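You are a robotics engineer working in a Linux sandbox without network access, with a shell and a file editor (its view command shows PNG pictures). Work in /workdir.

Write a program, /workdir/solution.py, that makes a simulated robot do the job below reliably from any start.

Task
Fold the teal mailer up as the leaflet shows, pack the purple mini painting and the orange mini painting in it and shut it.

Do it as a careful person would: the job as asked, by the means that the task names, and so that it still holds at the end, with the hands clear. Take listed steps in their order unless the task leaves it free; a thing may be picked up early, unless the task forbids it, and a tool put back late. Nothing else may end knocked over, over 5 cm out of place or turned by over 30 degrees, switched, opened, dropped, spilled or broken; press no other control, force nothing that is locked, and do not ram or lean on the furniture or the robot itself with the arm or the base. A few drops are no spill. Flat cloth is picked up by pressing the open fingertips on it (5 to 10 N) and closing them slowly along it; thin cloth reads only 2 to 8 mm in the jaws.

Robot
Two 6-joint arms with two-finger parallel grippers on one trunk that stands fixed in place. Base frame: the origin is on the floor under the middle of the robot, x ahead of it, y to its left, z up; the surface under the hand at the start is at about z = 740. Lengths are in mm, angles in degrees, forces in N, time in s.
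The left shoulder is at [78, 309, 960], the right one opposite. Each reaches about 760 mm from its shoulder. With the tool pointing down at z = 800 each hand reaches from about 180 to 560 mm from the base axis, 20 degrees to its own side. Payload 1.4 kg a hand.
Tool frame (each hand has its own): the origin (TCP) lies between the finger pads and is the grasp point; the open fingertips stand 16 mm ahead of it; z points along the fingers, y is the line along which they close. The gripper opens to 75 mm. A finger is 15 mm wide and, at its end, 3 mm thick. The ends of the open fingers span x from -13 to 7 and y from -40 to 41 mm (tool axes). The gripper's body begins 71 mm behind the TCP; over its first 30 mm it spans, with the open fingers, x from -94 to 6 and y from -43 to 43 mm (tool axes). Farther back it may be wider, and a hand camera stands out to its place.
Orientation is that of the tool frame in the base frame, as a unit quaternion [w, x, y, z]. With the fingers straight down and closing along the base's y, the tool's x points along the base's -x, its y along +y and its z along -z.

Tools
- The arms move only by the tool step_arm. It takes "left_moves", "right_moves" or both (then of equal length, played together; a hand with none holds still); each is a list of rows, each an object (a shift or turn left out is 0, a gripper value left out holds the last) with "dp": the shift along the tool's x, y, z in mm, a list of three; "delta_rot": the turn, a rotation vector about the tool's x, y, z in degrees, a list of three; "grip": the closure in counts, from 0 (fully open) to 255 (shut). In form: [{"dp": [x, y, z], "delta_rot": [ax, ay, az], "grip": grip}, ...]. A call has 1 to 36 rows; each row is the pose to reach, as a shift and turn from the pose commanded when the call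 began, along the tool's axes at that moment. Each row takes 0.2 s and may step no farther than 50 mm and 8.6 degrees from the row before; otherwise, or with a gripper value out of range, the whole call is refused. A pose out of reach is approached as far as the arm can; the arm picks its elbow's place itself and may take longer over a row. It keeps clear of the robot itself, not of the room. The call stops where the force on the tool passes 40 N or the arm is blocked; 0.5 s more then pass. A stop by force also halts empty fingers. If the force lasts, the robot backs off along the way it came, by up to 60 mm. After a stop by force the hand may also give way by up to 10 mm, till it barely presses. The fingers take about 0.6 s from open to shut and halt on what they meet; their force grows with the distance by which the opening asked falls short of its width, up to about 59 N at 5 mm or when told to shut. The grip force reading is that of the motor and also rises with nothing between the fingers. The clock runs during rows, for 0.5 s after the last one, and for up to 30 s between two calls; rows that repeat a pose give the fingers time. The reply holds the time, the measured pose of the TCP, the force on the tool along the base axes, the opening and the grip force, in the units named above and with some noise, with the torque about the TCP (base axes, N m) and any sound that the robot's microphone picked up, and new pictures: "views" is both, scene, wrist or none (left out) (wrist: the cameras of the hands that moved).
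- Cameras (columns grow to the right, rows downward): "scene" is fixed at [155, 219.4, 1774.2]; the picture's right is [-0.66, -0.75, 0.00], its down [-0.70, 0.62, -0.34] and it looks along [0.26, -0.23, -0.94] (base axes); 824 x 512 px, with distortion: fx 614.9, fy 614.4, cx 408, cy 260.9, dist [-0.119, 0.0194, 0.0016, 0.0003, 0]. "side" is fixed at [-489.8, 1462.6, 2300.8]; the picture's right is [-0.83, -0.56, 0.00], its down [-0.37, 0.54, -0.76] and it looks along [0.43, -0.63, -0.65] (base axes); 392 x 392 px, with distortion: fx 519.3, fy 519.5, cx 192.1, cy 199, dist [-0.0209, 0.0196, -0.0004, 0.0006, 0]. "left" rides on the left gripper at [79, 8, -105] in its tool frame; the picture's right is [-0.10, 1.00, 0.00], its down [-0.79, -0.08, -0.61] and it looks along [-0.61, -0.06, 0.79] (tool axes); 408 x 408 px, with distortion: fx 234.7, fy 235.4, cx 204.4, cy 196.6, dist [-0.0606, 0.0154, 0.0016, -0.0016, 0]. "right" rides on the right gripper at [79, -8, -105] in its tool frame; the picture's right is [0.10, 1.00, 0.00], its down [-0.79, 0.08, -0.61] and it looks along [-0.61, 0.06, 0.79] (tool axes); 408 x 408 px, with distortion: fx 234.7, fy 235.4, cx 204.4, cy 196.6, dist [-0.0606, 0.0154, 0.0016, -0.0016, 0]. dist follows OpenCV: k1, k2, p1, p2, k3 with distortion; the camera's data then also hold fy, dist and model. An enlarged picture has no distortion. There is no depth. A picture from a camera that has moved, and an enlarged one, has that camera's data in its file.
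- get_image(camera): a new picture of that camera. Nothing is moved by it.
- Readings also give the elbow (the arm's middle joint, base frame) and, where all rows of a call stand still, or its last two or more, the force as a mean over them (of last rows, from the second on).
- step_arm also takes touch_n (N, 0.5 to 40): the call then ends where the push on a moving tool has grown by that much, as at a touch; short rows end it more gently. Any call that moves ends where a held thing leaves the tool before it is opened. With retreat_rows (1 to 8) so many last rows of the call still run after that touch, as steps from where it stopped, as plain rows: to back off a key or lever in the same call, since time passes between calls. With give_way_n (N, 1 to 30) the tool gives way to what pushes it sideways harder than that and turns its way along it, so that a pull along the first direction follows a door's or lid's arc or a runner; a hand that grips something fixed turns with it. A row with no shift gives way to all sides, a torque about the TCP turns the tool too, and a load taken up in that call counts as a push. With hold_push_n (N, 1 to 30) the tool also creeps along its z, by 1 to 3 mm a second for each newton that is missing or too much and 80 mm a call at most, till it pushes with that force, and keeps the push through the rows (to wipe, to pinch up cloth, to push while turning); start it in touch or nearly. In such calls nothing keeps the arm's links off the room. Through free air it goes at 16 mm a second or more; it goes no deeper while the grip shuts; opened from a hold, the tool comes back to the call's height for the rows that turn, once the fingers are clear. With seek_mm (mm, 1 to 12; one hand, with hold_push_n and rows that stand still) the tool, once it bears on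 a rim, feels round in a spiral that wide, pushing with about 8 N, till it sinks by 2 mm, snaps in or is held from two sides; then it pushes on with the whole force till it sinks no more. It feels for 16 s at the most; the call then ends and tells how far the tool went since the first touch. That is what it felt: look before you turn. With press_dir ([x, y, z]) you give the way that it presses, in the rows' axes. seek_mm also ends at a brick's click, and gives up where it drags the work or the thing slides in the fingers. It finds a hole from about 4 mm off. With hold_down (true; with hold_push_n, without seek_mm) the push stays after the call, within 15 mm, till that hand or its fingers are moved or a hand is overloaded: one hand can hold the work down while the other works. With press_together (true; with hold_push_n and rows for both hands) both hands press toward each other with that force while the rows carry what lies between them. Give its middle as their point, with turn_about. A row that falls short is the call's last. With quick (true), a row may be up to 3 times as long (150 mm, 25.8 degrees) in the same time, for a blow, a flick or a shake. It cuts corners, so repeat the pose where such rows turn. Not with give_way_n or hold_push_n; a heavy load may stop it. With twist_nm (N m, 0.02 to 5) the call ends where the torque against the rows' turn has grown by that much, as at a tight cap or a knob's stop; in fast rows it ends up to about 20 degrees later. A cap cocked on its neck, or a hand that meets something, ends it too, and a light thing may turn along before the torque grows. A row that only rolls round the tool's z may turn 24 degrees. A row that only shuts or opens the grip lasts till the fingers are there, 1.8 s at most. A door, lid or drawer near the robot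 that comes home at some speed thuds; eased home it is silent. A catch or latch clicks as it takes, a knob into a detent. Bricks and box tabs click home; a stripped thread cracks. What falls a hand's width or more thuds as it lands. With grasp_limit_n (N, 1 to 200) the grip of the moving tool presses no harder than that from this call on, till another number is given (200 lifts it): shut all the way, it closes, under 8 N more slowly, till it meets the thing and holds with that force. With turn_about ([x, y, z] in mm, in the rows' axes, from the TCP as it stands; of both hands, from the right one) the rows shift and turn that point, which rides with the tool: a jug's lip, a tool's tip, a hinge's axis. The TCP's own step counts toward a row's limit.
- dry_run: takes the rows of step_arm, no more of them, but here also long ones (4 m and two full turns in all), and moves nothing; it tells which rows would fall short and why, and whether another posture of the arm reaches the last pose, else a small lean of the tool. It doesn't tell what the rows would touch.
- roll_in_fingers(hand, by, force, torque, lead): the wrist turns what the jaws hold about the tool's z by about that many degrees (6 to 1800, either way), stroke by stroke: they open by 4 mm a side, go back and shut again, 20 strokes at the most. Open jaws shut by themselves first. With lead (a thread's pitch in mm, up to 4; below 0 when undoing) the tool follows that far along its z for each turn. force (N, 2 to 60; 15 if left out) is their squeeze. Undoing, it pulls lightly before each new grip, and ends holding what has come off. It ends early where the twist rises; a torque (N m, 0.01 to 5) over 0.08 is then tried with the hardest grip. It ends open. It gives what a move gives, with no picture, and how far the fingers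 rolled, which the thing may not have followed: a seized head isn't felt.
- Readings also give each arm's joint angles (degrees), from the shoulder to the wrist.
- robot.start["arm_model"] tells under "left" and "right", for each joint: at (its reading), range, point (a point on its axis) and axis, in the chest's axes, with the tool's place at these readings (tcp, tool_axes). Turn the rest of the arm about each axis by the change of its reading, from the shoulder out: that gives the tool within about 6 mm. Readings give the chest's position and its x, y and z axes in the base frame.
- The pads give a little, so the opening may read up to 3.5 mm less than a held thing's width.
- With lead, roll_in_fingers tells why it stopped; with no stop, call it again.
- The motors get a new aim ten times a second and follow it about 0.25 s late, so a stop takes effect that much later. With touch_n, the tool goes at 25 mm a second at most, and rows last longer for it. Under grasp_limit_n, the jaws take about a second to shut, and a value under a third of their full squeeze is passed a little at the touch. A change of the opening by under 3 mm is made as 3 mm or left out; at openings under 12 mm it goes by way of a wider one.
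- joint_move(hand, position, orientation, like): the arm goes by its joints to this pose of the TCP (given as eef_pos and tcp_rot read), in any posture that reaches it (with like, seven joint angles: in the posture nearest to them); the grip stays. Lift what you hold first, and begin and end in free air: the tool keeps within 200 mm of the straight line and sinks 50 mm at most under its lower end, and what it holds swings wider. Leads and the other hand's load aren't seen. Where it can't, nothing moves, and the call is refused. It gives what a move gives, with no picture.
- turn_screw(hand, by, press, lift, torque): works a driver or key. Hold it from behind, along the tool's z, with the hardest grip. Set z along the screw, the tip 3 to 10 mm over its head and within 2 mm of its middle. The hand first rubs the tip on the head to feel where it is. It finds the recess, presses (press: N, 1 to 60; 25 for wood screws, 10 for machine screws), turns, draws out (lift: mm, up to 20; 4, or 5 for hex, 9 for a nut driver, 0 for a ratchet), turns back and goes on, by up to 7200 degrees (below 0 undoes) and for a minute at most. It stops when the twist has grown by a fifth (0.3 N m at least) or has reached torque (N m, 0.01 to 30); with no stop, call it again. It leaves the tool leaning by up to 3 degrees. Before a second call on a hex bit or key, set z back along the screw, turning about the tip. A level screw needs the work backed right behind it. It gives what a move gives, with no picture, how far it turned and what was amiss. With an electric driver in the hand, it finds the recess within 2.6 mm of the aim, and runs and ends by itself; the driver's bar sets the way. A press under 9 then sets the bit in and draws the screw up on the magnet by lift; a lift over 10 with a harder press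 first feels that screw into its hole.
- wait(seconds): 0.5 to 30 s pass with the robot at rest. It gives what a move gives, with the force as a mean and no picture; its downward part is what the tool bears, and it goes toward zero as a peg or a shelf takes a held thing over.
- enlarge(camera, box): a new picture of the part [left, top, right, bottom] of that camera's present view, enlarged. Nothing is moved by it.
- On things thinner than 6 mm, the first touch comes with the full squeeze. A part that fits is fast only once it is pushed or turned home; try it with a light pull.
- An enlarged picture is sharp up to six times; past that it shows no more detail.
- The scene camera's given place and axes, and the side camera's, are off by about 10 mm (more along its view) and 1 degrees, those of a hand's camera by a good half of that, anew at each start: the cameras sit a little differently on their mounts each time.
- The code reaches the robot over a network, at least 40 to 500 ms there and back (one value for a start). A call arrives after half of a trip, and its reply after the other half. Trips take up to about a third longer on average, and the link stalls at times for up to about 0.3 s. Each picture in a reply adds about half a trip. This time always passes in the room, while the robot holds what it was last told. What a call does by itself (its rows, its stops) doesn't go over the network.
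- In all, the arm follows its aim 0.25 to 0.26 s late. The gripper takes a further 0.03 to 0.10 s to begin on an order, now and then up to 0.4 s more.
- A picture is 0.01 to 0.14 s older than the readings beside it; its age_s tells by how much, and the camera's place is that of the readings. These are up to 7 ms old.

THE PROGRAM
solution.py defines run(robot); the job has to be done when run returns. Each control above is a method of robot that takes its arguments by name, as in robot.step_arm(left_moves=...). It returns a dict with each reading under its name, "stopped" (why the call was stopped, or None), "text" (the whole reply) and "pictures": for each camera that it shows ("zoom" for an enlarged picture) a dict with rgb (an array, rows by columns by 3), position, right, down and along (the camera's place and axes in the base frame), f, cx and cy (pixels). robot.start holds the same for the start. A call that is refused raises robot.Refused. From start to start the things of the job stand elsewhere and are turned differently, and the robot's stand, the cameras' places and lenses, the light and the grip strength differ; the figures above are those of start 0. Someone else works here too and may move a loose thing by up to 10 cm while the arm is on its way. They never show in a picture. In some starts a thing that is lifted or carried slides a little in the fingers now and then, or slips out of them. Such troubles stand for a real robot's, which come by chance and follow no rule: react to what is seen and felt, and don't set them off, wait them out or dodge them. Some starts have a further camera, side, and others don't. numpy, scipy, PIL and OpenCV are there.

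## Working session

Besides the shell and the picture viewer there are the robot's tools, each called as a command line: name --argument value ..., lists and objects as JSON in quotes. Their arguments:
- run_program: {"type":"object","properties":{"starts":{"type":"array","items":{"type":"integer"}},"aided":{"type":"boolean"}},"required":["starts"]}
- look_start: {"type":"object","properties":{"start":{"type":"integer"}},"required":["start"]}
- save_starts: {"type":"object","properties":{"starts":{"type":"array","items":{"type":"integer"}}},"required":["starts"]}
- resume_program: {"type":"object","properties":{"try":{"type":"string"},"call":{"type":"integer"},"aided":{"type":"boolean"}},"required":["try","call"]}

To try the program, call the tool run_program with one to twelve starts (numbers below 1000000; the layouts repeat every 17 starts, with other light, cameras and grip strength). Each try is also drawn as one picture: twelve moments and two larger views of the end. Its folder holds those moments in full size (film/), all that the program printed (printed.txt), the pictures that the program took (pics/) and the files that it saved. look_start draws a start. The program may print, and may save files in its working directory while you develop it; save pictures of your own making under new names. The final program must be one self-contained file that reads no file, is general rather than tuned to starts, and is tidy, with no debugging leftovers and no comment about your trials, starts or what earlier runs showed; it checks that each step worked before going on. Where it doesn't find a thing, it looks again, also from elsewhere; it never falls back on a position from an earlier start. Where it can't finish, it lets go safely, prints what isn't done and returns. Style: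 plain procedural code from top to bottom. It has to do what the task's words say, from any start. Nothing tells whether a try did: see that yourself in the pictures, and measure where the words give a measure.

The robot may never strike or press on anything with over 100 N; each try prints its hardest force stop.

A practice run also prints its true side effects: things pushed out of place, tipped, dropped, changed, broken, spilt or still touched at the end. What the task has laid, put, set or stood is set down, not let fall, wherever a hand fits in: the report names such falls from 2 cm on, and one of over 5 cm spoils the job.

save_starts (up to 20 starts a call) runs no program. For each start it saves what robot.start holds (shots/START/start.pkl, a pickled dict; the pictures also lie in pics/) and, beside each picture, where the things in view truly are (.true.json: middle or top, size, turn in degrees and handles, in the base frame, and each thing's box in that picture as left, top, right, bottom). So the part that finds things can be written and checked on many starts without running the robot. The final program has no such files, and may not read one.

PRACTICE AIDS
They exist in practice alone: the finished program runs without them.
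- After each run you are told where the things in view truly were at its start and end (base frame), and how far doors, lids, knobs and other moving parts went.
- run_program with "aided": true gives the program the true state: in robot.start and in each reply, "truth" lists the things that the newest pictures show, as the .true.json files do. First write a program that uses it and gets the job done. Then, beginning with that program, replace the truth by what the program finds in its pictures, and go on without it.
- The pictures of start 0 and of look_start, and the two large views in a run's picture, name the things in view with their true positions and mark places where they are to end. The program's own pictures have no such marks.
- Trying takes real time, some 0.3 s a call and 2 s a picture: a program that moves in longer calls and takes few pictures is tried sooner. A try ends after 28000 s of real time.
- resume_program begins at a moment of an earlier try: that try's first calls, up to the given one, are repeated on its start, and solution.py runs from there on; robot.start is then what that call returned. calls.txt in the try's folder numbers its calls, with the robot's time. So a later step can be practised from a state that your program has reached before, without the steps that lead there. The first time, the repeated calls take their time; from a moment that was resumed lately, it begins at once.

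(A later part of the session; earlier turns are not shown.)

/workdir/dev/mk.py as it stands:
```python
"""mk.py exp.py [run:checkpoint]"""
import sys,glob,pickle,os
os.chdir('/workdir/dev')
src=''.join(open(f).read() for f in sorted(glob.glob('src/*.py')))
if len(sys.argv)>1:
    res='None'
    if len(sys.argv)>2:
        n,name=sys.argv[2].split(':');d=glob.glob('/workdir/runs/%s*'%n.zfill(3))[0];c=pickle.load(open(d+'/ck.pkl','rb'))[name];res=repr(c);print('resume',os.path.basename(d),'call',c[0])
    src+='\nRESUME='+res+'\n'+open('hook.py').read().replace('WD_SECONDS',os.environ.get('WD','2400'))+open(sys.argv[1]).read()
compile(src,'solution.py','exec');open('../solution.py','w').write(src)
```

```bash
cd /workdir/dev; cat src/60_fold.py; cat x0.py; cat sub.py
```

```text
# ---------------------------------------------------------------- folding
#
# Every move below is written for the right hand on the mailer's right side;
# for the left hand it is mirrored.

def sided(hand, x, y, z):
    """A direction of the mailer's frame, mirrored for the left hand."""
    return along(-SIDE[hand] * x, y, z)


def pose(hand, point, bearing, lean, roll, width=SHUT, push=(0, 0, 0), tip=TIP):
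    """A waypoint whose wrist leans toward a bearing (0 is outward, 90 toward the lid).

    At roll 0 the hand's camera is on the upper side, at -90 on the side of lesser bearings.
    """
    toward = sided(hand, cos(bearing), sin(bearing), 0)
    axes = tool_axes(leaning(toward, lean), np.cross(UP, toward)) @ rot(-SIDE[hand] * roll * UP)
    return way(at(0, 0, 0) + sided(hand, *point), axes, width, sided(hand, *push), tip)


def wait(seconds):
    call("wait", seconds=seconds)


def carried(waypoint, place):
    """The waypoint as it would be if the mailer stood at another place."""
    turn = rot((place[2] - S["place"][2]) * UP)
    return dict(waypoint, point=vec(*place[:2], TABLE) + turn @ (waypoint["point"] - at(0, 0, 0)), axes=turn @ waypoint["axes"])


def go_home(hand):
    """Go where the hand's camera sees the whole mailer from the side."""
    lookout = pose(hand, (185, -45 - max(0, S["place"][0] - 340), 165), -15, 15, 155)
    travel({hand: carried(lookout, vec(*S["place"][:2], -90))})


def look(hand, *loose):
    """Measure the mailer's place and the named folds afresh."""
    if np.linalg.norm(here(OTHER[hand])["point"] - parking(OTHER[hand])["point"]) > 5:
        park(OTHER[hand])
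    go_home(hand)
    locate(hand, loose)
    SEEN(loose)


def pinch_up(hand, crease, edge, outward, angle, sense, hold=6):
    """Start a fold on a flat panel; returns about the angle at which it is left standing.

    One fingertip presses beside the crease while the other closes on the panel's edge;
    the hand then rolls about the crease. sense is 1 if the tool's y is to point outward.
    """
    width = np.linalg.norm(vec(*edge) - vec(*crease)) + 1.5
    line = unit(sided(hand, *(vec(*edge) - vec(*crease)), 0))
    hinge = np.cross(sided(hand, *outward, 0), UP)
    sense *= -SIDE[hand]
    slip = np.zeros(3)

    def grip(turn, jaws, press, share=0.0, height=0.0, out=0.0):
        """The outer fingertip bears a share of the press."""
        tilt = np.interp(turn, (10, 34), (0, 8))
        axes = rot(hinge * turn) @ tool_axes(-UP, sense * line) @ rot([0, -tilt, 0])
        offset = vec(0, sense * share * width, 0)
        point = at(0, 0, 3 + height) + sided(hand, *edge, 0) + (out - width) * line + slip + axes @ offset
        return way(point, axes, jaws, -press * UP, vec(5, -sense * width / 2, 16) + offset)

    travel({hand: grip(-5, width, 0, 1, 55, 6)})
    locate(hand)
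    move({hand: [grip(-5, width, 0, 1, 9, 6)]})
    settle(hand)
    against = grip(-5, width, 2, 1, 2, -2)
    move({hand: [grip(-5, width, 0, 1, 3, 6), grip(-5, width, 2, 1, 2, 6), against]}, step=2.5)
    catch_up({hand: against["point"]}, (1, 1, 0))
    slip += (true_tip(hand) - grip(-5, width, 2, 1)["point"]) * (1, 1, 0)
    move({hand: [grip(-2, width, 3, .6), grip(-2, width, 20, .4)]}, step=3, turn=1)
    move({hand: [grip(-2, width - 12, 20, .4)]}, grasp_limit_n=8)
    move({hand: [grip(-.5, width - 12, 20)]}, turn=.2)
    rep(hand)
    turns = [turn for turn in range(2, angle + 1, 2) if margin(hand, grip(turn, width, 20)) > 0]
    move({hand: [grip(turn, width - 12, 20) for turn in turns]}, turn=2, grasp_limit_n=11)
    caught = opening(hand) > width - 11
    wait(hold if caught else .5)
    DBG('pinch', hand)
    move({hand: [grip(turn, width - 12, 20) for turn in turns[len(turns) // 2:][::-1]]})
    last = turns[len(turns) // 2]
    move({hand: [grip(last, width + 6, 10), grip(last, width + 6, 0, height=3)]}, grasp_limit_n=200)
    move({hand: [backed(here(hand), 45)]}, step=10)
    return .4 * turns[-1] if caught else 0


def first_fit(hand, options):
    """The first waypoint that the arm reaches with ease, else the one that it reaches best."""
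    def ease(waypoint):
        return min(margin(hand, waypoint), margin(hand, raised(waypoint, 30)), 5)

    return max(options, key=ease)


def hold_down(hand, waypoint):
    """Pin the card to the table with the shut fingers."""
    travel({hand: raised(waypoint, 45)})
    move({hand: [raised(waypoint, 8)]})
    settle(hand)
    move({hand: [raised(waypoint, 0), waypoint]}, step=3)


def let_up(hand):
    move({hand: [here(hand, push=-UP), here(hand, 8 * UP)]}, step=4)
    move({hand: [here(hand, 37 * UP)]})


def behind(name, folds, x, y, force):
    """Point just behind a folded panel, given on the flat blank, and a push on the panel there."""
    axes, shift = panel_frames(np.zeros(3), folds)[name]
    return axes @ vec(x, y, HALF - 5) + shift - TABLE * UP, force * axes[:, 2]


def hold_side(hand, ys):
    """Pin a side wall that still lies flat."""
    hold_down(hand, first_fit(hand, [pose(hand, (146, y, 3), 0, 30, -90, push=(0, 0, -19)) for y in ys]))


def spatula(hand, point, bearing, lean, roll, push=(0, 0, 0), width=OPEN):
    """A waypoint for the tip of the lower finger of an open hand."""
    waypoint = pose(hand, point, bearing, lean, roll, width, push)
    return dict(waypoint, tip=vec(2, -np.sign(waypoint["axes"][2, 1]) * (width / 2 + 1.5), 16))


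def back_lifter(angle, force=0.0, x=73):
    point, push = behind("back", {"back": angle}, x, np.interp(angle, (20, 60), (98, 104)), force)
    point[2] = max(point[2], 5)
    bearing, lean, roll = (np.interp(angle, (25, 50, 98), values) for values in ((-10, -10, 0), (66, 72, 72), (-90, -105, -145)))
    return spatula("right", point, bearing, lean, roll, push - (.15 * force, 0, 0))


def lift_back_ear():
    S["folds"]["right back ear"] = pinch_up("right", (85, 82), (137.6, 82), (1, 0), 40, -1)


def softness(hand):
    """Matrix of how many mm the tool's tip gives way for each N."""
    arm = S[hand]
    torques = lever_arms(hand, arm_joints(hand, *arm["pose"])[0], arm["tip"])
    return 1000 * np.radians(torques.T @ (torques * (1 / STIFFNESS + FLEX)[:, None]))


def sweep(hand, pusher, angles, most=8, slack=5):
    """Push a panel round its crease, as hard as it takes for the fingertip to keep to its arc.

    The fingertip may stick to the card within slack of its place before it is dragged along.
    """
    force, drag = 1.0, np.zeros(3)
    for angle in angles:
        for _ in range(3):
            waypoint = pusher(angle, 1)
            normal = unit(waypoint["push"])
            drag -= normal * (normal @ drag)
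            drag *= min(1 - slack / 15, (1 + .6 * force) / (np.linalg.norm(drag) + 1e-6))
            move({hand: [dict(waypoint, push=force * normal + drag)]}, step=6)
            lag = waypoint["point"] - true_tip(hand)
            behind_by = lag @ normal
            aside = lag - behind_by * normal
            lag -= aside * min(1, slack / (np.linalg.norm(aside) + 1e-6))
            more = .7 * np.linalg.solve(softness(hand) + np.eye(3), lag)
            force, drag = np.clip(force + more @ normal, 0, most), drag + more
            DBG2(angle, force, hand)
            if behind_by < 5 or force == most:
                break
        if behind_by > 25:
            raise Trouble("a panel would not give way")


def on_panel(name, folds, x, y, slant, width, push=(0, 0, 0), hand="right"):
    """A waypoint that has a panel between the jaws at a point of the flat blank, the wrist toward a bearing."""
    axes, shift = panel_frames(S["place"], folds)[name]
    back = axes @ vec(-SIDE[hand] * cos(slant), sin(slant), 0)
    return way(axes @ vec(-SIDE[hand] * x, y, HALF) + shift, tool_axes(-back, -SIDE[hand] * axes[:, 2]), width, push)


def start_back_wall():
    """Take the back wall by its ear and bend it off the table."""
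    def grip(angle, width, x=100, ear=32, down=0):
        return on_panel("right back ear", {"back": angle, "right back ear": ear}, x, 92, 10, width, -down * UP)

    entry = spatula("right", (150, 90, 5), 5, 60, -90, width=40)
    travel({"right": raised(entry, 70)})
    move({"right": [entry]})
    settle("right")
    move({"right": [spatula("right", (103, 91, 6), 10, 60, -90, width=40)]}, step=6)
    move({"right": [grip(0, width) for width in (30, 20, 10, 3)]}, step=3)
    move({"right": [grip(0, SHUT)]}, dwell=3, grasp_limit_n=GRIP)
    DBG('grip', 'right')
    move({"right": [grip(angle, SHUT, down=min(3, angle / 8)) for angle in range(5, 56, 5)]}, turn=3)
    wait(6)
    DBG('held', 'right')
    move({"right": [grip(angle, SHUT, down=(angle - 25) / 10) for angle in range(50, 24, -5)]})
    move({"right": [grip(25, 24)]}, dwell=2, grasp_limit_n=200)
    move({"right": [grip(25, 24, x=170)]})
    S["folds"].update({"back": 24, "right back ear": 14})
    DBG('rest')


def stand_back_wall():
    """Lift the back wall by a finger slid under it."""
    hold_down("left", pose("left", (22, -10, 3), -35, 20, 150, push=(0, 0, -19)))
    first = max(5, S["folds"]["back"] - 12)
    travel({"right": raised(back_lifter(first, x=160), 70)})
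    move({"right": [back_lifter(first, x=160)]})
    settle("right")
    move({"right": [back_lifter(first)]}, step=6)
    DBG('in', 'right')
    sweep("right", back_lifter, np.linspace(first + 14, 100, 10))
    wait(6)
    DBG('held', 'right', 'left')
    move({"right": [back_lifter(angle) for angle in range(90, 44, -5)]}, step=8)
    move({"right": [here("right", along(90, 0, 10))]})
    let_up("left")
    S["folds"]["back"] = 55
    DBG('rest')


def back_pusher(angle, force=0.0, out=0):
    """Pushes high up, on the lid and its wing, where little force does it."""
    x, radius, bearing, lean = (np.interp(angle, (50, 75, 100, 125, 145), values) for values in (
        (104, 102, 88, 66, 58), (98, 112, 118, 114, 106), (0, 6, 15, 20, 20), (70, 68, 60, 45, 35)))
    point, push = behind("back", {"back": angle}, x + out, 56.5 + radius, force)
    return pose("right", point, bearing, lean, -90, push=push)


def front_pusher(angle, force=0.0, out=0):
    radius, bearing, lean, roll = (np.interp(angle, (8, 24, 36, 55, 85, 143), values) for values in (
        (47, 52, 54, 53, 49, 47), (-5, -20, -36, -42, -52, -55), (68, 62, 56, 56, 54, 42), (-90, -77, -63, -62, -72, -85)))
    point, push = behind("front", {"front": angle}, 70 + out, -56.5 - radius, force)
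    point[2] = max(point[2], 2)
    return spatula("right", point, bearing, lean, roll, push)


def start_front_wall():
    S["folds"]["front"] = pinch_up("right", (72, -56.5), (72, -119.3), (0, -1), 50, 1, hold=10)


def crease_front_wall():
    hold_down("left", pose("left", (25, 30, 3), 0, 35, -170, push=(0, 0, -17)))
    first = max(0, S["folds"]["front"] - 14)
    travel({"right": raised(front_pusher(first, out=85), 70)})
    move({"right": [raised(front_pusher(first, out=85), 5)]})
    settle("right")
    move({"right": [dict(front_pusher(first, out=out), push=along(-1, 0, -1)) for out in (80, 0)]}, step=5)
    catch_up({"right": front_pusher(first)["point"]}, (1, 1, 0))
    DBG('in', 'right')
    sweep("right", front_pusher, np.linspace(first + 14, 146, 15))
    wait(8)
    DBG('held', 'right', 'left')
    move({"right": [front_pusher(angle) for angle in range(140, 69, -5)]}, step=8)
    move({"right": [here("right", 60 * UP)]})
    let_up("left")
    S["folds"]["front"] = 84
    DBG('rest')


def crease_back_wall():
    """Bend the back wall far over, so that it springs back to upright."""
    hold_side("left", range(-40, 41, 20))
    first = max(30, int(S["folds"]["back"]) - 10)
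    travel({"right": raised(back_pusher(first, out=50), 40)})
    move({"right": [back_pusher(first, out=50), back_pusher(first)]}, step=10)
    DBG('in', 'right')
    sweep("right", back_pusher, np.linspace(first + 15, 144, 11), most=2)
    wait(8)
    DBG('held', 'right', 'left')
    move({"right": [back_pusher(angle) for angle in range(140, 74, -5)]}, step=12)
    move({"right": [here("right", along(70, 0, 20))]})
    let_up("left")
    S["folds"]["back"] = 84
    DBG('rest')


def ear_pusher(hand, end):
    name = "right %s ear" % end
    slants = {"back": ((15, 12, 0, -15, -30, -45), (58,) * 6, (-76,) * 6),
              "front": ((-62, -50, -30, -18, -12, 0), (30, 36, 44, 46, 46, 46), (-82, -70, -60, -60, -58, -42))}[end]

    def pusher(angle, force=0.0):
        folds = {end: S["folds"][end] + 6 * cos(angle), name: angle}
        point, push = behind(name, folds, np.interp(angle, (0, 45), (128, 125)), 84 if end == "back" else -84, force)
        return pose(hand, point, *(np.interp(angle, (0, 45, 75, 100, 125, 155), values) for values in slants), push=push)

    return pusher


def fold_ear(hand, end):
    """Bend an ear far into the box, so that it springs back to the side's line."""
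    name, pusher = "%s %s ear" % (hand, end), ear_pusher(hand, end)
    first = S["folds"].get(name, 0) - 14
    travel({hand: backed(pusher(first), 20)})
    move({hand: [pusher(first)]}, step=10)
    sweep(hand, pusher, np.linspace(first + 24, 158, 9), most=2.5)
    wait(4)
    move({hand: [pusher(angle) for angle in range(150, 69, -10)]}, step=12)
    move({hand: [backed(here(hand), 40)]})
    S["folds"].update({name: 90, end: min(S["folds"][end], 66)})
    DBG('rest')


def side_folds(outer, over, hand="right"):
    """Folds of a side whose inner wall is turned by an angle against its outer wall."""
    top = np.interp(over, (20, 60, 180), (0, 22, 90))
    return {hand + " outer": outer, hand + " top": top, hand + " inner": over - top}


def straddling(hand, lean, tilt):
    """Orientation that closes across a side wall, the wrist leaning outward and tilted toward the front."""
    wrist = sided(hand, sin(lean) * cos(tilt), -sin(tilt), cos(lean) * cos(tilt))
    return tool_axes(-wrist, SIDE[hand] * sided(hand, cos(lean), 0, -sin(lean)))


def side_roller(hand):
    """The upper fingertip lifts a side and turns it over; the lower one then backs the outer wall."""
    def pusher(angle, force=0.0):
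        outer, over = (np.interp(angle, (0, 20, 42, 68, 94, 120, 146, 166, 271), values) for values in (
            (0, 0, 12, 30, 50, 70, 88, 91, 91), (0, 20, 30, 38, 44, 50, 58, 75, 180)))
        x, y = np.interp(angle, (120, 166, 271), (198, 191, 202)), np.interp(angle, (42, 120, 200, 260), (0, -15, -15, -10))
        upper, push = behind("right inner", side_folds(outer, over), x, y, force)
        upper[2] = max(upper[2], 2)
        lean = np.interp(angle, (20, 94, 146, 166, 190, 213, 236, 259), (53, 58, 54, 45, 31, 20, 10, 0))
        axes = straddling(hand, lean, np.interp(angle, (42, 146, 180), (8, 30, 33)))
        width = min(np.interp(angle, (68, 120), (SHUT, 58)), (96 - upper[0]) / cos(lean) - 3 if angle > 146 else OPEN)
        tip = vec(2, -SIDE[hand] * (width / 2 + 1.5), 16)
        return way(at(0, 0, 0) + sided(hand, *upper), axes, width, sided(hand, *push), tip)

    return pusher


def clamp(hand, waypoint, distance, squeeze=GRIP):
    """Close the jaws on a standing panel, coming from a distance along the fingers."""
    travel({hand: backed(waypoint, distance)})
    move({hand: [waypoint]}, step=12)
    move({hand: [dict(waypoint, width=SHUT)]}, dwell=4, grasp_limit_n=squeeze)
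    if opening(hand) < .8:
        raise Trouble("the %s hand missed the card" % hand)


def bear_down(hand, press):
    """Press the mailer on the table by the panel that the hand holds."""
    move({hand: [here(hand, push=-press * UP)]})


def let_go(hand, distance=50, rise=0):
    move({hand: [dict(eased(hand), width=32)]}, dwell=2, grasp_limit_n=200)
    move({hand: [raised(backed(here(hand), distance), rise)]})


def front_grip(hands, places):
    """A hand that can follow the standing front wall to all the places, and its grip beside the notch."""
    axes, shift = panel_frames(S["place"], {"front": np.clip(fold("front"), 76, 87)})["front"]
    options = [(hand, way(axes @ vec(-28 * sense, -98, HALF) + shift, tool_axes(axes[:, 1], sense * axes[:, 2]), 40))
               for hand in hands for sense in (1, -1)]
    return max(options, key=lambda option: min(margin(option[0], raised(carried(option[1], place), z))
                                               for place in places for z in (0, 40)))


def is_near(goal):
    change = goal - S["place"]
    return abs(change[0]) < 8 and abs(change[1]) < 22 and abs(wrap(change[2])) < 5


def shift_mailer(goal, hands=SIDE):
    """Slide the mailer to a place by its front wall, or by the back wall's ear while the front wall is down."""
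    for _ in range(5):
        if is_near(goal):
            return
        places = np.linspace(S["place"], vec(*goal[:2], S["place"][2] + wrap(goal[2] - S["place"][2])), 6)
        if fold("front") > 50:
            hand, grasp = front_grip(hands, places)
        else:
            folds = {"back": fold("back"), "right back ear": np.clip(fold("right back ear"), 20, 35)}
            hand, grasp = "right", on_panel("right back ear", folds, 114, 92, 10, 36)
        park(OTHER[hand])
        clamp(hand, grasp, 50)
        path = [dict(carried(grasp, place), width=SHUT, push=-UP) for place in places]
        move({hand: path}, step=8)
        catch_up({hand: path[-1]["point"]}, (1, 1, 0), 15)
        let_go(hand)
        S["place"] = places[-1]
        look(hand, *([] if locked("right") else ["front", "back"]))
    raise Trouble("the mailer could not be slid into place")


def locked(hand):
    return hand + " outer" in S["folds"]


def right_walls():
    """Set the end walls upright again, after folding their ears has leant them outward."""
    _, grasp = front_grip(["left"], [S["place"]])
    park("right")
    clamp("left", grasp, 45)
    turn, hinge = rot(along(-1, 0, 0) * (90 - np.clip(fold("front"), 76, 87))), at(0, -56.5, HALF)
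    move({"left": [way(hinge + turn @ (grasp["point"] - hinge), turn @ grasp["axes"], SHUT, -8 * UP)]})
    S["folds"]["front"] = 88
    travel({"right": back_pusher(50, out=50)})
    move({"right": [back_pusher(50), back_pusher(75, .4), back_pusher(98, .8)]}, step=9, dwell=3)
    DBG('held', 'right')
    move({"right": [back_pusher(76), back_pusher(76, out=60)]}, step=12)
    let_go("left")
    S["folds"].update(front=81, back=81)


def lid_holder(hand, back, width, press=0.0, tipped=0.0):
    """A waypoint that holds the lid by an upper corner, the box tipped toward this hand."""
    turn, edge = rot(np.cross(UP, sided(hand, 1, 0, 0)) * tipped), at(0, 0, 0) + sided(hand, 88, 0, 0)
    folds = {"back": min(back, 90), "lid": max(back - 90, 0)}
    level = on_panel("lid", folds, 60, 208, 20, width, -press * UP, hand)
    return dict(level, point=edge + turn @ (level["point"] - edge), axes=turn @ level["axes"])


def hold_lid(hand):
    """Hold the box by its lid, leaning back so far that a side can pass the lid's wing."""
    clamp(hand, lid_holder(hand, fold("back"), 50), 85, 30)
    move({hand: [lid_holder(hand, 86, SHUT, 3)]}, step=5)
    S["folds"]["back"] = 86


def seat_tabs(hand, clicks):
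    """Squeeze the inner wall upright, rocking its tabs over the base, then press them home till both have clicked."""
    def squeeze(x, lean, width):
        return way(at(0, 0, 0) + sided(hand, x, -8, 21), straddling(hand, lean, 33), width)

    move({hand: [squeeze(79, 0, 20), squeeze(81, 4, 12), squeeze(83, 8, SHUT)]}, turn=2, dwell=3, grasp_limit_n=25)
    move({hand: [squeeze(85, -3, SHUT)]}, turn=2, dwell=1)
    rep(hand); truth('squeezed')
    wall = true_tip(hand)
    top = way(wall + sided(hand, -1, -12, TABLE + 67 - wall[2]), straddling(hand, 0, 26), SHUT)
    move({hand: [dict(eased(hand), width=24)]}, dwell=2, grasp_limit_n=200)
    move({hand: [dict(raised(top, 14), width=24)]}, step=10)
    move({hand: [raised(top, 6)]}, dwell=2)
    settle(hand)
    move({hand: [top, dict(top, push=-7 * UP)]}, step=3, dwell=1)
    if S["clicks"] < clicks + 2:
        move({hand: [dict(top, push=-16 * UP)]}, dwell=2)
    DBG('pressed', hand)
    let_up(hand)


def roll_side(hand):
    """Raise a side, roll its inner wall over the ears and lock its tabs in the base."""
    holder, roller, clicks = OTHER[hand], side_roller(hand), S["clicks"]

    def low(x, z):
        return dict(roller(0), point=at(0, 0, 0) + sided(hand, x, 0, z))

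    travel({hand: low(240, 40)})
    hold_lid(holder)
    move({hand: [low(238, 6)], holder: [lid_holder(holder, 86, SHUT, 0, 7)]}, step=8, turn=2)
    settle(hand)
    DBG('tipped', holder)
    move({hand: [low(203, 5)]}, step=6)
    move({hand: [roller(34, .5)], holder: [lid_holder(holder, 86, SHUT, 1)]}, step=5, turn=2)
    move({holder: [lid_holder(holder, 86, SHUT, 6)]})
    sweep(hand, roller, np.linspace(46, 152, 10), most=6, slack=0)
    DBG('passed', hand)
    move({holder: [lid_holder(holder, 90 if locked(holder) else 94, SHUT, 6)]}, step=5)
    sweep(hand, roller, np.linspace(164, 259, 9), most=5, slack=0)
    DBG('rolled', hand)
    seat_tabs(hand, clicks)
    if S["clicks"] > clicks:
        S["folds"].update(side_folds(90, 180, hand), front=88, back=90)
    let_go(holder, 85)
    DBG('rest')
LAST=6
def sub(f,a,b,n=1):
    f='/workdir/dev/src/'+{'h':'10_head','a':'20_arm','m':'30_model','v':'40_vision','p':'50_handle','f':'60_fold','l':'70_lid','j':'90_main'}.get(f,f)+'.py'
    s=open(f).read();assert a in s,a;open(f,'w').write(s.replace(a,b) if n==0 else s.replace(a,b,n))
def between(f,a,b,new):
    f='/workdir/dev/src/'+{'h':'10_head','a':'20_arm','m':'30_model','v':'40_vision','p':'50_handle','f':'60_fold','l':'70_lid','j':'90_main'}.get(f,f)+'.py'
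    s=open(f).read();i=s.index(a);j=s.index(b,i+1) if b else len(s);open(f,'w').write(s[:i]+new+s[j:])
```

```bash
cd /workdir/dev; echo "" > x0.py; WD=20000 python3 mk.py x0.py; ls ../runs | tail -5
```

```text
072_start0
073_start0
073_start2
073_start3
073_start6
```

run_program --starts '[0,2,3,6,8,11]' --aided true

```text
start 0: the program ran to its end; ended at 745 s after 394 calls; force stops 0; side effects: none; picture: runs/074_start0/film.png
truly, at the start (base frame, mm): teal mailer middle [412.0, 61.0, 741.0], turned -79.0 degrees; purple mini painting middle [296.0, -256.0, 749.0], turned 50.0 degrees; teal mailer inside top [416.0, 62.0, 743.0], turned -79.0 degrees; orange mini painting middle [457.0, -276.0, 749.0], turned -26.0 degrees; teal mailer right inner wall middle [448.0, -125.0, 741.0], turned to 0.0 degrees (shut 90.0, open 0.0); teal mailer right front ear middle [348.0, -64.0, 741.0], turned to -0.0 degrees (shut 90.0, open 0.0); teal mailer right wall top middle [442.0, -91.0, 741.0], turned to 0.0 degrees (shut 90.0, open 0.0); teal mailer right outer wall middle [435.0, -57.0, 741.0], turned to -0.0 degrees (shut 90.0, open 0.0); teal mailer left inner wall middle [376.0, 246.0, 741.0], turned to 0.0 degrees (shut 90.0, open 0.0); teal mailer right back ear middle [518.0, -30.0, 741.0], turned to 0.0 degrees (shut 90.0, open 0.0); teal mailer front wall middle [326.0, 44.0, 741.0], turned to 0.0 degrees (shut 90.0, open 0.0); teal mailer left wall top middle [382.0, 213.0, 741.0], turned to 0.0 degrees (shut 90.0, open 0.0); teal mailer left outer wall middle [389.0, 179.0, 741.0], turned to -0.0 degrees (shut 90.0, open 0.0); teal mailer back wall middle [498.0, 78.0, 741.0], turned to -0.0 degrees (shut 90.0, open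 0.0); teal mailer left back ear middle [476.0, 185.0, 741.0], turned to 0.0 degrees (shut 90.0, open 0.0); teal mailer right lid wing middle [603.0, -4.0, 741.0], turned to 0.0 degrees (shut 90.0, open 0.0)
truly, at the end (base frame, mm): teal mailer middle [443.0, 21.0, 742.0], turned -68.0 degrees; purple mini painting middle [286.0, -336.0, 749.0], turned -1.0 degrees; teal mailer inside top [447.0, 22.0, 743.0], turned -68.0 degrees; orange mini painting middle [517.0, -336.0, 749.0], turned -1.0 degrees; teal mailer left inner wall middle [371.0, 195.0, 742.0], turned to -0.0 degrees (shut 90.0, open 0.0); teal mailer left wall top middle [384.0, 164.0, 742.0], turned to -0.0 degrees (shut 90.0, open 0.0); teal mailer left front ear middle [331.0, 93.0, 764.0], turned to 0.2 degrees (shut 90.0, open 0.0); teal mailer left outer wall middle [398.0, 132.0, 742.0], turned to 0.0 degrees (shut 90.0, open 0.0); teal mailer right front ear middle [417.0, -109.0, 767.0], turned to 8.7 degrees (shut 90.0, open 0.0); teal mailer left back ear middle [473.0, 152.0, 763.0], turned to 0.1 degrees (shut 90.0, open 0.0); teal mailer left lid wing middle [534.0, 167.0, 825.0], turned to 0.1 degrees (shut 90.0, open 0.0); teal mailer front wall middle [372.0, -9.0, 765.0], turned to 49.1 degrees (shut 90.0, open 0.0); teal mailer right inner wall middle [515.0, -154.0, 742.0], turned to 0.0 degrees (shut 90.0, open 0.0); teal mailer right wall top middle [502.0, -123.0, 742.0], turned to 1.0 degrees (shut 90.0, open 0.0); teal mailer right outer wall middle [489.0, -90.0, 741.0], turned to -0.0 degrees (shut 90.0, open 0.0); teal mailer lid middle [573.0, 74.0, 825.0], turned to -0.2 degrees (shut 90.0, open 0.0)
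truly, parts that move: teal mailer right inner wall turns from 90 (shut) to 0 (open) degrees: 0 at the start, 0 to 0 on the way, 0 at the end; teal mailer right front ear turns from 90 (shut) to 0 (open) degrees: -0 at the start, -0 to 28.3 on the way, 8.7 at the end; teal mailer right wall top turns from 90 (shut) to 0 (open) degrees: 0 at the start, 0 to 1.6 on the way, 1 at the end; teal mailer right outer wall turns from 90 (shut) to 0 (open) degrees: -0 at the start, -1.9 to 0.1 on the way, -0 at the end; teal mailer left inner wall turns from 90 (shut) to 0 (open) degrees: 0 at the start, 0 to 0 on the way, -0 at the end; teal mailer right back ear turns from 90 (shut) to 0 (open) degrees: 0 at the start, 0 to 36.1 on the way, 18.2 at the end; teal mailer front wall turns from 90 (shut) to 0 (open) degrees: 0 at the start, 0 to 112.7 on the way, 49.1 at the end; teal mailer left wall top turns from 90 (shut) to 0 (open) degrees: 0 at the start, 0 to 0 on the way, -0 at the end
trying again, as the right hand missed the card
trying again, as the right hand missed the card
stopped, as the right hand missed the card

start 2: the program ran to its end; ended at 1536 s after 904 calls; force stops 0; side effects: none; picture: runs/074_start2/film.png
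truly, at the start (base frame, mm): teal mailer middle [400.0, 217.0, 741.0], turned -26.0 degrees; purple mini painting middle [333.0, -202.0, 749.0], turned -55.0 degrees; teal mailer inside top [402.0, 220.0, 743.0], turned -26.0 degrees; orange mini painting middle [576.0, -34.0, 749.0], turned 76.0 degrees; teal mailer left outer wall middle [292.0, 269.0, 741.0], turned to -0.0 degrees (shut 90.0, open 0.0); teal mailer left wall top middle [261.0, 284.0, 741.0], turned to -0.0 degrees (shut 90.0, open 0.0); teal mailer left front ear middle [264.0, 187.0, 741.0], turned to -0.0 degrees (shut 90.0, open 0.0); teal mailer left inner wall middle [230.0, 299.0, 741.0], turned to -0.0 degrees (shut 90.0, open 0.0); teal mailer left back ear middle [339.0, 343.0, 741.0], turned to 0.0 degrees (shut 90.0, open 0.0); teal mailer front wall middle [362.0, 138.0, 741.0], turned to 0.0 degrees (shut 90.0, open 0.0); teal mailer back wall middle [439.0, 296.0, 741.0], turned to -0.0 degrees (shut 90.0, open 0.0); teal mailer left lid wing middle [386.0, 418.0, 741.0], turned to 0.0 degrees (shut 90.0, open 0.0); teal mailer lid middle [476.0, 374.0, 741.0], turned to -0.0 degrees (shut 90.0, open 0.0); teal mailer right outer wall middle [509.0, 165.0, 741.0], turned to -0.0 degrees (shut 90.0, open 0.0); teal mailer right front ear middle [462.0, 91.0, 741.0], turned to -0.0 degrees (shut 90.0, open 0.0); teal mailer right back ear middle [537.0, 247.0, 741.0], turned to 0.0 degrees (shut 90.0, open 0.0)
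truly, at the end (base frame, mm): teal mailer middle [356.0, 11.0, 741.0], turned -87.0 degrees; purple mini painting middle [355.0, -4.0, 752.0], turned 91.0 degrees; teal mailer inside top [360.0, 11.0, 743.0], turned -87.0 degrees; orange mini painting middle [344.0, -11.0, 770.0], turned 91.0 degrees; teal mailer left wall top middle [351.0, 96.0, 805.0], turned to 82.0 degrees (shut 90.0, open 0.0); teal mailer right wall top middle [361.0, -75.0, 805.0], turned to 83.2 degrees (shut 90.0, open 0.0); teal mailer left front ear middle [319.0, 94.0, 772.0], turned to 89.5 degrees (shut 90.0, open 0.0); teal mailer left outer wall middle [351.0, 99.0, 773.0], turned to 89.6 degrees (shut 90.0, open 0.0); teal mailer right front ear middle [329.0, -76.0, 772.0], turned to 89.5 degrees (shut 90.0, open 0.0); teal mailer left lid wing middle [353.0, 88.0, 779.0], turned to 89.2 degrees (shut 90.0, open 0.0); teal mailer left inner wall middle [351.0, 92.0, 774.0], turned to 97.3 degrees (shut 90.0, open 0.0); teal mailer right outer wall middle [361.0, -78.0, 773.0], turned to 89.6 degrees (shut 90.0, open 0.0); teal mailer right lid wing middle [361.0, -67.0, 779.0], turned to 89.1 degrees (shut 90.0, open 0.0); teal mailer right inner wall middle [360.0, -71.0, 774.0], turned to 96.1 degrees (shut 90.0, open 0.0); teal mailer left back ear middle [382.0, 97.0, 771.0], turned to 89.5 degrees (shut 90.0, open 0.0); teal mailer right back ear middle [391.0, -73.0, 771.0], turned to 89.5 degrees (shut 90.0, open 0.0)
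truly, parts that move: teal mailer left outer wall turns from 90 (shut) to 0 (open) degrees: -0 at the start, -0.1 to 90.5 on the way, 89.6 at the end; teal mailer left wall top turns from 90 (shut) to 0 (open) degrees: -0 at the start, -0 to 98.3 on the way, 82 at the end; teal mailer left front ear turns from 90 (shut) to 0 (open) degrees: -0 at the start, -5.6 to 162.5 on the way, 89.5 at the end; teal mailer left inner wall turns from 90 (shut) to 0 (open) degrees: -0 at the start, -0 to 107 on the way, 97.3 at the end; teal mailer left back ear turns from 90 (shut) to 0 (open) degrees: 0 at the start, -4.6 to 162.7 on the way, 89.5 at the end; teal mailer front wall turns from 90 (shut) to 0 (open) degrees: 0 at the start, 0 to 137.6 on the way, 89.3 at the end; teal mailer back wall turns from 90 (shut) to 0 (open) degrees: -0 at the start, -0.5 to 125.3 on the way, 91.2 at the end; teal mailer left lid wing turns from 90 (shut) to 0 (open) degrees: 0 at the start, 0 to 154.3 on the way, 89.2 at the end
trying again, as a move was cut short: out of reach
while freeing the right hand, a move was cut short: out of reach
while freeing the left hand, a move was cut short: out of reach
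while freeing the right hand, a move was cut short: out of reach
the mailer is folded, packed and shut

start 3: the program ran to its end; ended at 170 s after 123 calls; force stops 0; side effects: none; picture: runs/074_start3/film.png
truly, at the start (base frame, mm): teal mailer middle [306.0, 155.0, 741.0], turned -166.0 degrees; purple mini painting middle [208.0, -163.0, 749.0], turned -17.0 degrees; teal mailer inside top [307.0, 152.0, 743.0], turned -166.0 degrees; orange mini painting middle [463.0, -170.0, 749.0], turned 66.0 degrees; teal mailer back wall middle [328.0, 70.0, 741.0], turned to -0.0 degrees (shut 90.0, open 0.0); teal mailer tuck flap middle [370.0, -94.0, 741.0], turned to -0.0 degrees (shut 90.0, open 0.0); teal mailer right lid wing middle [252.0, -39.0, 741.0], turned to 0.0 degrees (shut 90.0, open 0.0); teal mailer front wall middle [284.0, 240.0, 741.0], turned to 0.0 degrees (shut 90.0, open 0.0); teal mailer lid middle [349.0, -14.0, 741.0], turned to -0.0 degrees (shut 90.0, open 0.0); teal mailer left outer wall middle [422.0, 185.0, 741.0], turned to -0.0 degrees (shut 90.0, open 0.0); teal mailer right outer wall middle [190.0, 126.0, 741.0], turned to -0.0 degrees (shut 90.0, open 0.0); teal mailer left back ear middle [434.0, 99.0, 741.0], turned to 0.0 degrees (shut 90.0, open 0.0); teal mailer right back ear middle [221.0, 44.0, 741.0], turned to 0.0 degrees (shut 90.0, open 0.0); teal mailer left wall top middle [456.0, 194.0, 741.0], turned to 0.0 degrees (shut 90.0, open 0.0); teal mailer left front ear middle [391.0, 267.0, 741.0], turned to -0.0 degrees (shut 90.0, open 0.0); teal mailer right front ear middle [178.0, 212.0, 741.0], turned to -0.0 degrees (shut 90.0, open 0.0)
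truly, at the end (base frame, mm): teal mailer middle [306.0, 155.0, 741.0], turned -166.0 degrees; purple mini painting middle [283.0, -342.0, 749.0], turned -3.0 degrees; teal mailer inside top [307.0, 152.0, 743.0], turned -166.0 degrees; orange mini painting middle [515.0, -345.0, 749.0], turned -3.0 degrees; teal mailer front wall middle [284.0, 240.0, 741.0], turned to 0.0 degrees (shut 90.0, open 0.0); teal mailer left front ear middle [391.0, 267.0, 741.0], turned to -0.0 degrees (shut 90.0, open 0.0); teal mailer right front ear middle [178.0, 212.0, 741.0], turned to -0.0 degrees (shut 90.0, open 0.0); teal mailer left outer wall middle [422.0, 185.0, 741.0], turned to -0.0 degrees (shut 90.0, open 0.0); teal mailer left wall top middle [456.0, 194.0, 741.0], turned to 0.0 degrees (shut 90.0, open 0.0); teal mailer right outer wall middle [190.0, 126.0, 741.0], turned to -0.0 degrees (shut 90.0, open 0.0); teal mailer back wall middle [328.0, 70.0, 741.0], turned to -0.0 degrees (shut 90.0, open 0.0); teal mailer left inner wall middle [489.0, 202.0, 741.0], turned to 0.0 degrees (shut 90.0, open 0.0); teal mailer tuck flap middle [370.0, -94.0, 741.0], turned to -0.0 degrees (shut 90.0, open 0.0); teal mailer right wall top middle [156.0, 117.0, 741.0], turned to -0.0 degrees (shut 90.0, open 0.0); teal mailer left back ear middle [434.0, 99.0, 741.0], turned to 0.0 degrees (shut 90.0, open 0.0); teal mailer right back ear middle [221.0, 44.0, 741.0], turned to 0.0 degrees (shut 90.0, open 0.0)
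truly, parts that move: teal mailer back wall turns from 90 (shut) to 0 (open) degrees: -0 at the start, -0 to -0 on the way, -0 at the end; teal mailer tuck flap turns from 90 (shut) to 0 (open) degrees: -0 at the start, -0 to -0 on the way, -0 at the end; teal mailer right lid wing turns from 90 (shut) to 0 (open) degrees: 0 at the start, 0 to 0 on the way, 0 at the end; teal mailer front wall turns from 90 (shut) to 0 (open) degrees: 0 at the start, 0 to 0 on the way, 0 at the end; teal mailer lid turns from 90 (shut) to 0 (open) degrees: -0 at the start, -0 to -0 on the way, -0 at the end; teal mailer left outer wall turns from 90 (shut) to 0 (open) degrees: -0 at the start, -0 to -0 on the way, -0 at the end; teal mailer right outer wall turns from 90 (shut) to 0 (open) degrees: -0 at the start, -0 to -0 on the way, -0 at the end; teal mailer left back ear turns from 90 (shut) to 0 (open) degrees: 0 at the start, 0 to 0 on the way, 0 at the end
solution.py:118: RuntimeWarning: invalid value encountered in arccos
  shoulder = np.arctan2(r, z) - np.arccos((upper ** 2 + d * d - fore ** 2) / (2 * upper * d))
solution.py:119: RuntimeWarning: invalid value encountered in arccos
  elbow = np.pi - np.arccos((upper ** 2 + fore ** 2 - d * d) / (2 * upper * fore)) - np.arctan2(245, 60)
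trying again, as the left arm can't reach a waypoint
trying again, as a move was cut short: out of reach
stopped, as the left arm can't reach a waypoint

start 6: the program ran to its end; ended at 223 s after 167 calls; force stops 0; side effects: none; picture: runs/074_start6/film.png
truly, at the start (base frame, mm): teal mailer middle [454.0, 139.0, 741.0], turned 49.0 degrees; purple mini painting middle [551.0, -137.0, 749.0], turned 64.0 degrees; teal mailer inside top [451.0, 141.0, 743.0], turned 49.0 degrees; orange mini painting middle [407.0, -123.0, 749.0], turned 76.0 degrees; teal mailer left inner wall middle [330.0, -4.0, 741.0], turned to 0.0 degrees (shut 90.0, open 0.0); teal mailer left wall top middle [352.0, 22.0, 741.0], turned to 0.0 degrees (shut 90.0, open 0.0); teal mailer left back ear middle [317.0, 113.0, 741.0], turned to 0.0 degrees (shut 90.0, open 0.0); teal mailer left lid wing middle [257.0, 178.0, 741.0], turned to 0.0 degrees (shut 90.0, open 0.0); teal mailer left front ear middle [447.0, -1.0, 741.0], turned to -0.0 degrees (shut 90.0, open 0.0); teal mailer left outer wall middle [375.0, 48.0, 741.0], turned to -0.0 degrees (shut 90.0, open 0.0); teal mailer back wall middle [388.0, 197.0, 741.0], turned to -0.0 degrees (shut 90.0, open 0.0); teal mailer lid middle [323.0, 253.0, 741.0], turned to -0.0 degrees (shut 90.0, open 0.0); teal mailer tuck flap middle [260.0, 308.0, 741.0], turned to -0.0 degrees (shut 90.0, open 0.0); teal mailer right lid wing middle [388.0, 329.0, 741.0], turned to 0.0 degrees (shut 90.0, open 0.0); teal mailer right back ear middle [461.0, 279.0, 741.0], turned to 0.0 degrees (shut 90.0, open 0.0); teal mailer front wall middle [520.0, 81.0, 741.0], turned to 0.0 degrees (shut 90.0, open 0.0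)
truly, at the end (base frame, mm): teal mailer middle [450.0, 10.0, 742.0], turned -24.0 degrees; purple mini painting middle [328.0, -332.0, 749.0], turned 0.0 degrees; teal mailer inside top [452.0, 13.0, 743.0], turned -24.0 degrees; orange mini painting middle [525.0, -331.0, 749.0], turned 0.0 degrees; teal mailer left lid wing middle [430.0, 210.0, 742.0], turned to 0.1 degrees (shut 90.0, open 0.0); teal mailer left back ear middle [385.0, 134.0, 742.0], turned to 0.2 degrees (shut 90.0, open 0.0); teal mailer left inner wall middle [278.0, 87.0, 742.0], turned to 0.0 degrees (shut 90.0, open 0.0); teal mailer left wall top middle [309.0, 73.0, 742.0], turned to -0.0 degrees (shut 90.0, open 0.0); teal mailer left outer wall middle [341.0, 58.0, 742.0], turned to 0.0 degrees (shut 90.0, open 0.0); teal mailer front wall middle [415.0, -70.0, 742.0], turned to 0.0 degrees (shut 90.0, open 0.0); teal mailer left front ear middle [315.0, -25.0, 742.0], turned to 0.0 degrees (shut 90.0, open 0.0); teal mailer lid middle [521.0, 169.0, 742.0], turned to 0.0 degrees (shut 90.0, open 0.0); teal mailer back wall middle [486.0, 90.0, 742.0], turned to -0.0 degrees (shut 90.0, open 0.0); teal mailer tuck flap middle [555.0, 245.0, 742.0], turned to 0.0 degrees (shut 90.0, open 0.0); teal mailer right front ear middle [516.0, -114.0, 742.0], turned to 0.0 degrees (shut 90.0, open 0.0); teal mailer right outer wall middle [560.0, -39.0, 742.0], turned to 0.0 degrees (shut 90.0, open 0.0)
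truly, parts that move: teal mailer left inner wall turns from 90 (shut) to 0 (open) degrees: 0 at the start, 0 to 0 on the way, 0 at the end; teal mailer left wall top turns from 90 (shut) to 0 (open) degrees: 0 at the start, 0 to 0 on the way, -0 at the end; teal mailer left back ear turns from 90 (shut) to 0 (open) degrees: 0 at the start, 0 to 0.2 on the way, 0.2 at the end; teal mailer left lid wing turns from 90 (shut) to 0 (open) degrees: 0 at the start, 0 to 0.1 on the way, 0.1 at the end; teal mailer left front ear turns from 90 (shut) to 0 (open) degrees: -0 at the start, -0 to -0 on the way, 0 at the end; teal mailer left outer wall turns from 90 (shut) to 0 (open) degrees: -0 at the start, -0 to -0 on the way, 0 at the end; teal mailer back wall turns from 90 (shut) to 0 (open) degrees: -0 at the start, -0 to -0 on the way, -0 at the end; teal mailer lid turns from 90 (shut) to 0 (open) degrees: -0 at the start, -0 to -0 on the way, 0 at the end
trying again, as the mailer was not found
trying again, as the mailer was not found
stopped, as the mailer was not found

start 8: the program ran to its end; ended at 1534 s after 832 calls; force stops 1, the hardest at 40 N; side effects: none; picture: runs/074_start8/film.png
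truly, at the start (base frame, mm): teal mailer middle [337.0, 148.0, 741.0], turned -81.0 degrees; purple mini painting middle [231.0, -116.0, 749.0], turned 81.0 degrees; teal mailer inside top [341.0, 149.0, 743.0], turned -81.0 degrees; orange mini painting middle [424.0, -203.0, 749.0], turned 102.0 degrees; teal mailer right inner wall middle [366.0, -39.0, 741.0], turned to 0.0 degrees (shut 90.0, open 0.0); teal mailer right wall top middle [361.0, -5.0, 741.0], turned to 0.0 degrees (shut 90.0, open 0.0); teal mailer right outer wall middle [355.0, 29.0, 741.0], turned to -0.0 degrees (shut 90.0, open 0.0); teal mailer right front ear middle [268.0, 26.0, 741.0], turned to -0.0 degrees (shut 90.0, open 0.0); teal mailer left outer wall middle [318.0, 266.0, 741.0], turned to -0.0 degrees (shut 90.0, open 0.0); teal mailer left wall top middle [312.0, 301.0, 741.0], turned to 0.0 degrees (shut 90.0, open 0.0); teal mailer left back ear middle [405.0, 270.0, 741.0], turned to 0.0 degrees (shut 90.0, open 0.0); teal mailer left front ear middle [234.0, 243.0, 741.0], turned to -0.0 degrees (shut 90.0, open 0.0); teal mailer back wall middle [424.0, 162.0, 741.0], turned to -0.0 degrees (shut 90.0, open 0.0); teal mailer front wall middle [250.0, 134.0, 741.0], turned to 0.0 degrees (shut 90.0, open 0.0); teal mailer left inner wall middle [307.0, 335.0, 741.0], turned to 0.0 degrees (shut 90.0, open 0.0); teal mailer right back ear middle [439.0, 53.0, 741.0], turned to 0.0 degrees (shut 90.0, open 0.0)
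truly, at the end (base frame, mm): teal mailer middle [365.0, 4.0, 741.0], turned -91.0 degrees; purple mini painting middle [362.0, -2.0, 752.0], turned 90.0 degrees; teal mailer inside top [369.0, 4.0, 743.0], turned -91.0 degrees; orange mini painting middle [364.0, -3.0, 770.0], turned 90.0 degrees; teal mailer left wall top middle [366.0, 89.0, 805.0], turned to 81.6 degrees (shut 90.0, open 0.0); teal mailer right wall top middle [363.0, -81.0, 805.0], turned to 88.9 degrees (shut 90.0, open 0.0); teal mailer left front ear middle [334.0, 90.0, 772.0], turned to 89.5 degrees (shut 90.0, open 0.0); teal mailer left outer wall middle [366.0, 93.0, 773.0], turned to 89.6 degrees (shut 90.0, open 0.0); teal mailer left lid wing middle [367.0, 81.0, 779.0], turned to 90.6 degrees (shut 90.0, open 0.0); teal mailer left inner wall middle [366.0, 85.0, 775.0], turned to 97.7 degrees (shut 90.0, open 0.0); teal mailer right front ear middle [332.0, -81.0, 772.0], turned to 89.5 degrees (shut 90.0, open 0.0); teal mailer right outer wall middle [363.0, -84.0, 773.0], turned to 89.6 degrees (shut 90.0, open 0.0); teal mailer left back ear middle [397.0, 89.0, 771.0], turned to 89.5 degrees (shut 90.0, open 0.0); teal mailer right lid wing middle [364.0, -72.0, 779.0], turned to 91.8 degrees (shut 90.0, open 0.0); teal mailer right inner wall middle [363.0, -77.0, 774.0], turned to 90.5 degrees (shut 90.0, open 0.0); teal mailer right back ear middle [394.0, -81.0, 771.0], turned to 89.5 degrees (shut 90.0, open 0.0)
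truly, parts that move: teal mailer right inner wall turns from 90 (shut) to 0 (open) degrees: 0 at the start, 0 to 109.3 on the way, 90.5 at the end; teal mailer right wall top turns from 90 (shut) to 0 (open) degrees: 0 at the start, 0 to 88.9 on the way, 88.9 at the end; teal mailer right outer wall turns from 90 (shut) to 0 (open) degrees: -0 at the start, -6.3 to 91.9 on the way, 89.6 at the end; teal mailer right front ear turns from 90 (shut) to 0 (open) degrees: -0 at the start, -4.8 to 155.2 on the way, 89.5 at the end; teal mailer left outer wall turns from 90 (shut) to 0 (open) degrees: -0 at the start, -0.1 to 90.5 on the way, 89.6 at the end; teal mailer left wall top turns from 90 (shut) to 0 (open) degrees: 0 at the start, 0 to 98.3 on the way, 81.6 at the end; teal mailer left back ear turns from 90 (shut) to 0 (open) degrees: 0 at the start, -4.9 to 160.5 on the way, 89.5 at the end; teal mailer left front ear turns from 90 (shut) to 0 (open) degrees: -0 at the start, -4.9 to 162.7 on the way, 89.5 at the end
trying again, as a move was cut short: stopped in row 1 (left hand): the force on the tool passed its limit at 40 N (the readings are from after the stop); the commanded pose is now the measured one
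the mailer is folded, packed and shut

start 11: the program ran to its end; ended at 629 s after 325 calls; force stops 0; side effects: none; picture: runs/074_start11/film.png
truly, at the start (base frame, mm): teal mailer middle [405.0, 61.0, 741.0], turned -70.0 degrees; purple mini painting middle [314.0, -186.0, 749.0], turned -115.0 degrees; teal mailer inside top [409.0, 62.0, 743.0], turned -70.0 degrees; orange mini painting middle [477.0, -279.0, 749.0], turned 2.0 degrees; teal mailer left front ear middle [285.0, 134.0, 741.0], turned to -0.0 degrees (shut 90.0, open 0.0); teal mailer front wall middle [323.0, 30.0, 741.0], turned to 0.0 degrees (shut 90.0, open 0.0); teal mailer left outer wall middle [363.0, 173.0, 741.0], turned to -0.0 degrees (shut 90.0, open 0.0); teal mailer left wall top middle [351.0, 206.0, 741.0], turned to 0.0 degrees (shut 90.0, open 0.0); teal mailer right front ear middle [362.0, -72.0, 741.0], turned to -0.0 degrees (shut 90.0, open 0.0); teal mailer left inner wall middle [339.0, 238.0, 741.0], turned to 0.0 degrees (shut 90.0, open 0.0); teal mailer right inner wall middle [471.0, -117.0, 741.0], turned to 0.0 degrees (shut 90.0, open 0.0); teal mailer left back ear middle [448.0, 194.0, 741.0], turned to 0.0 degrees (shut 90.0, open 0.0); teal mailer right wall top middle [459.0, -84.0, 741.0], turned to 0.0 degrees (shut 90.0, open 0.0); teal mailer back wall middle [488.0, 91.0, 741.0], turned to -0.0 degrees (shut 90.0, open 0.0); teal mailer right outer wall middle [447.0, -52.0, 741.0], turned to -0.0 degrees (shut 90.0, open 0.0); teal mailer right back ear middle [524.0, -12.0, 741.0], turned to 0.0 degrees (shut 90.0, open 0.0)
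truly, at the end (base frame, mm): teal mailer middle [403.0, 2.0, 781.0], turned -84.0 degrees; purple mini painting middle [277.0, -340.0, 749.0], turned 178.0 degrees; teal mailer inside top [407.0, 2.0, 779.0], turned -84.0 degrees; orange mini painting middle [497.0, -341.0, 749.0], turned -1.0 degrees; teal mailer left front ear middle [338.0, 106.0, 847.0], turned to 0.1 degrees (shut 90.0, open 0.0); teal mailer right front ear middle [369.0, -110.0, 851.0], turned to 23.9 degrees (shut 90.0, open 0.0); teal mailer left inner wall middle [384.0, 190.0, 781.0], turned to -0.0 degrees (shut 90.0, open 0.0); teal mailer left wall top middle [388.0, 156.0, 781.0], turned to 0.0 degrees (shut 90.0, open 0.0); teal mailer right inner wall middle [422.0, -186.0, 781.0], turned to 0.1 degrees (shut 90.0, open 0.0); teal mailer left outer wall middle [391.0, 121.0, 781.0], turned to 0.1 degrees (shut 90.0, open 0.0); teal mailer right wall top middle [419.0, -152.0, 781.0], turned to -0.1 degrees (shut 90.0, open 0.0); teal mailer right outer wall middle [415.0, -117.0, 781.0], turned to 0.0 degrees (shut 90.0, open 0.0); teal mailer front wall middle [349.0, -4.0, 848.0], turned to 21.2 degrees (shut 90.0, open 0.0); teal mailer left back ear middle [463.0, 118.0, 743.0], turned to 0.1 degrees (shut 90.0, open 0.0); teal mailer right back ear middle [485.0, -99.0, 751.0], turned to 17.9 degrees (shut 90.0, open 0.0); teal mailer left lid wing middle [552.0, 118.0, 747.0], turned to 0.0 degrees (shut 90.0, open 0.0)
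truly, parts that move: teal mailer left front ear turns from 90 (shut) to 0 (open) degrees: -0 at the start, -0 to 0.1 on the way, 0.1 at the end; teal mailer front wall turns from 90 (shut) to 0 (open) degrees: 0 at the start, 0 to 43.3 on the way, 21.2 at the end; teal mailer left outer wall turns from 90 (shut) to 0 (open) degrees: -0 at the start, -0 to 0.2 on the way, 0.1 at the end; teal mailer left wall top turns from 90 (shut) to 0 (open) degrees: 0 at the start, 0 to 0 on the way, 0 at the end; teal mailer right front ear turns from 90 (shut) to 0 (open) degrees: -0 at the start, -0 to 51.2 on the way, 23.9 at the end; teal mailer left inner wall turns from 90 (shut) to 0 (open) degrees: 0 at the start, 0 to 0 on the way, -0 at the end; teal mailer right inner wall turns from 90 (shut) to 0 (open) degrees: 0 at the start, 0 to 0.1 on the way, 0.1 at the end; teal mailer left back ear turns from 90 (shut) to 0 (open) degrees: 0 at the start, 0 to 0.1 on the way, 0.1 at the end
trying again, as a move was cut short: out of reach
while freeing the right hand, a move was cut short: out of reach
trying again, as the right arm can't reach a waypoint
stopped, as the right arm can't reach a waypoint
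```

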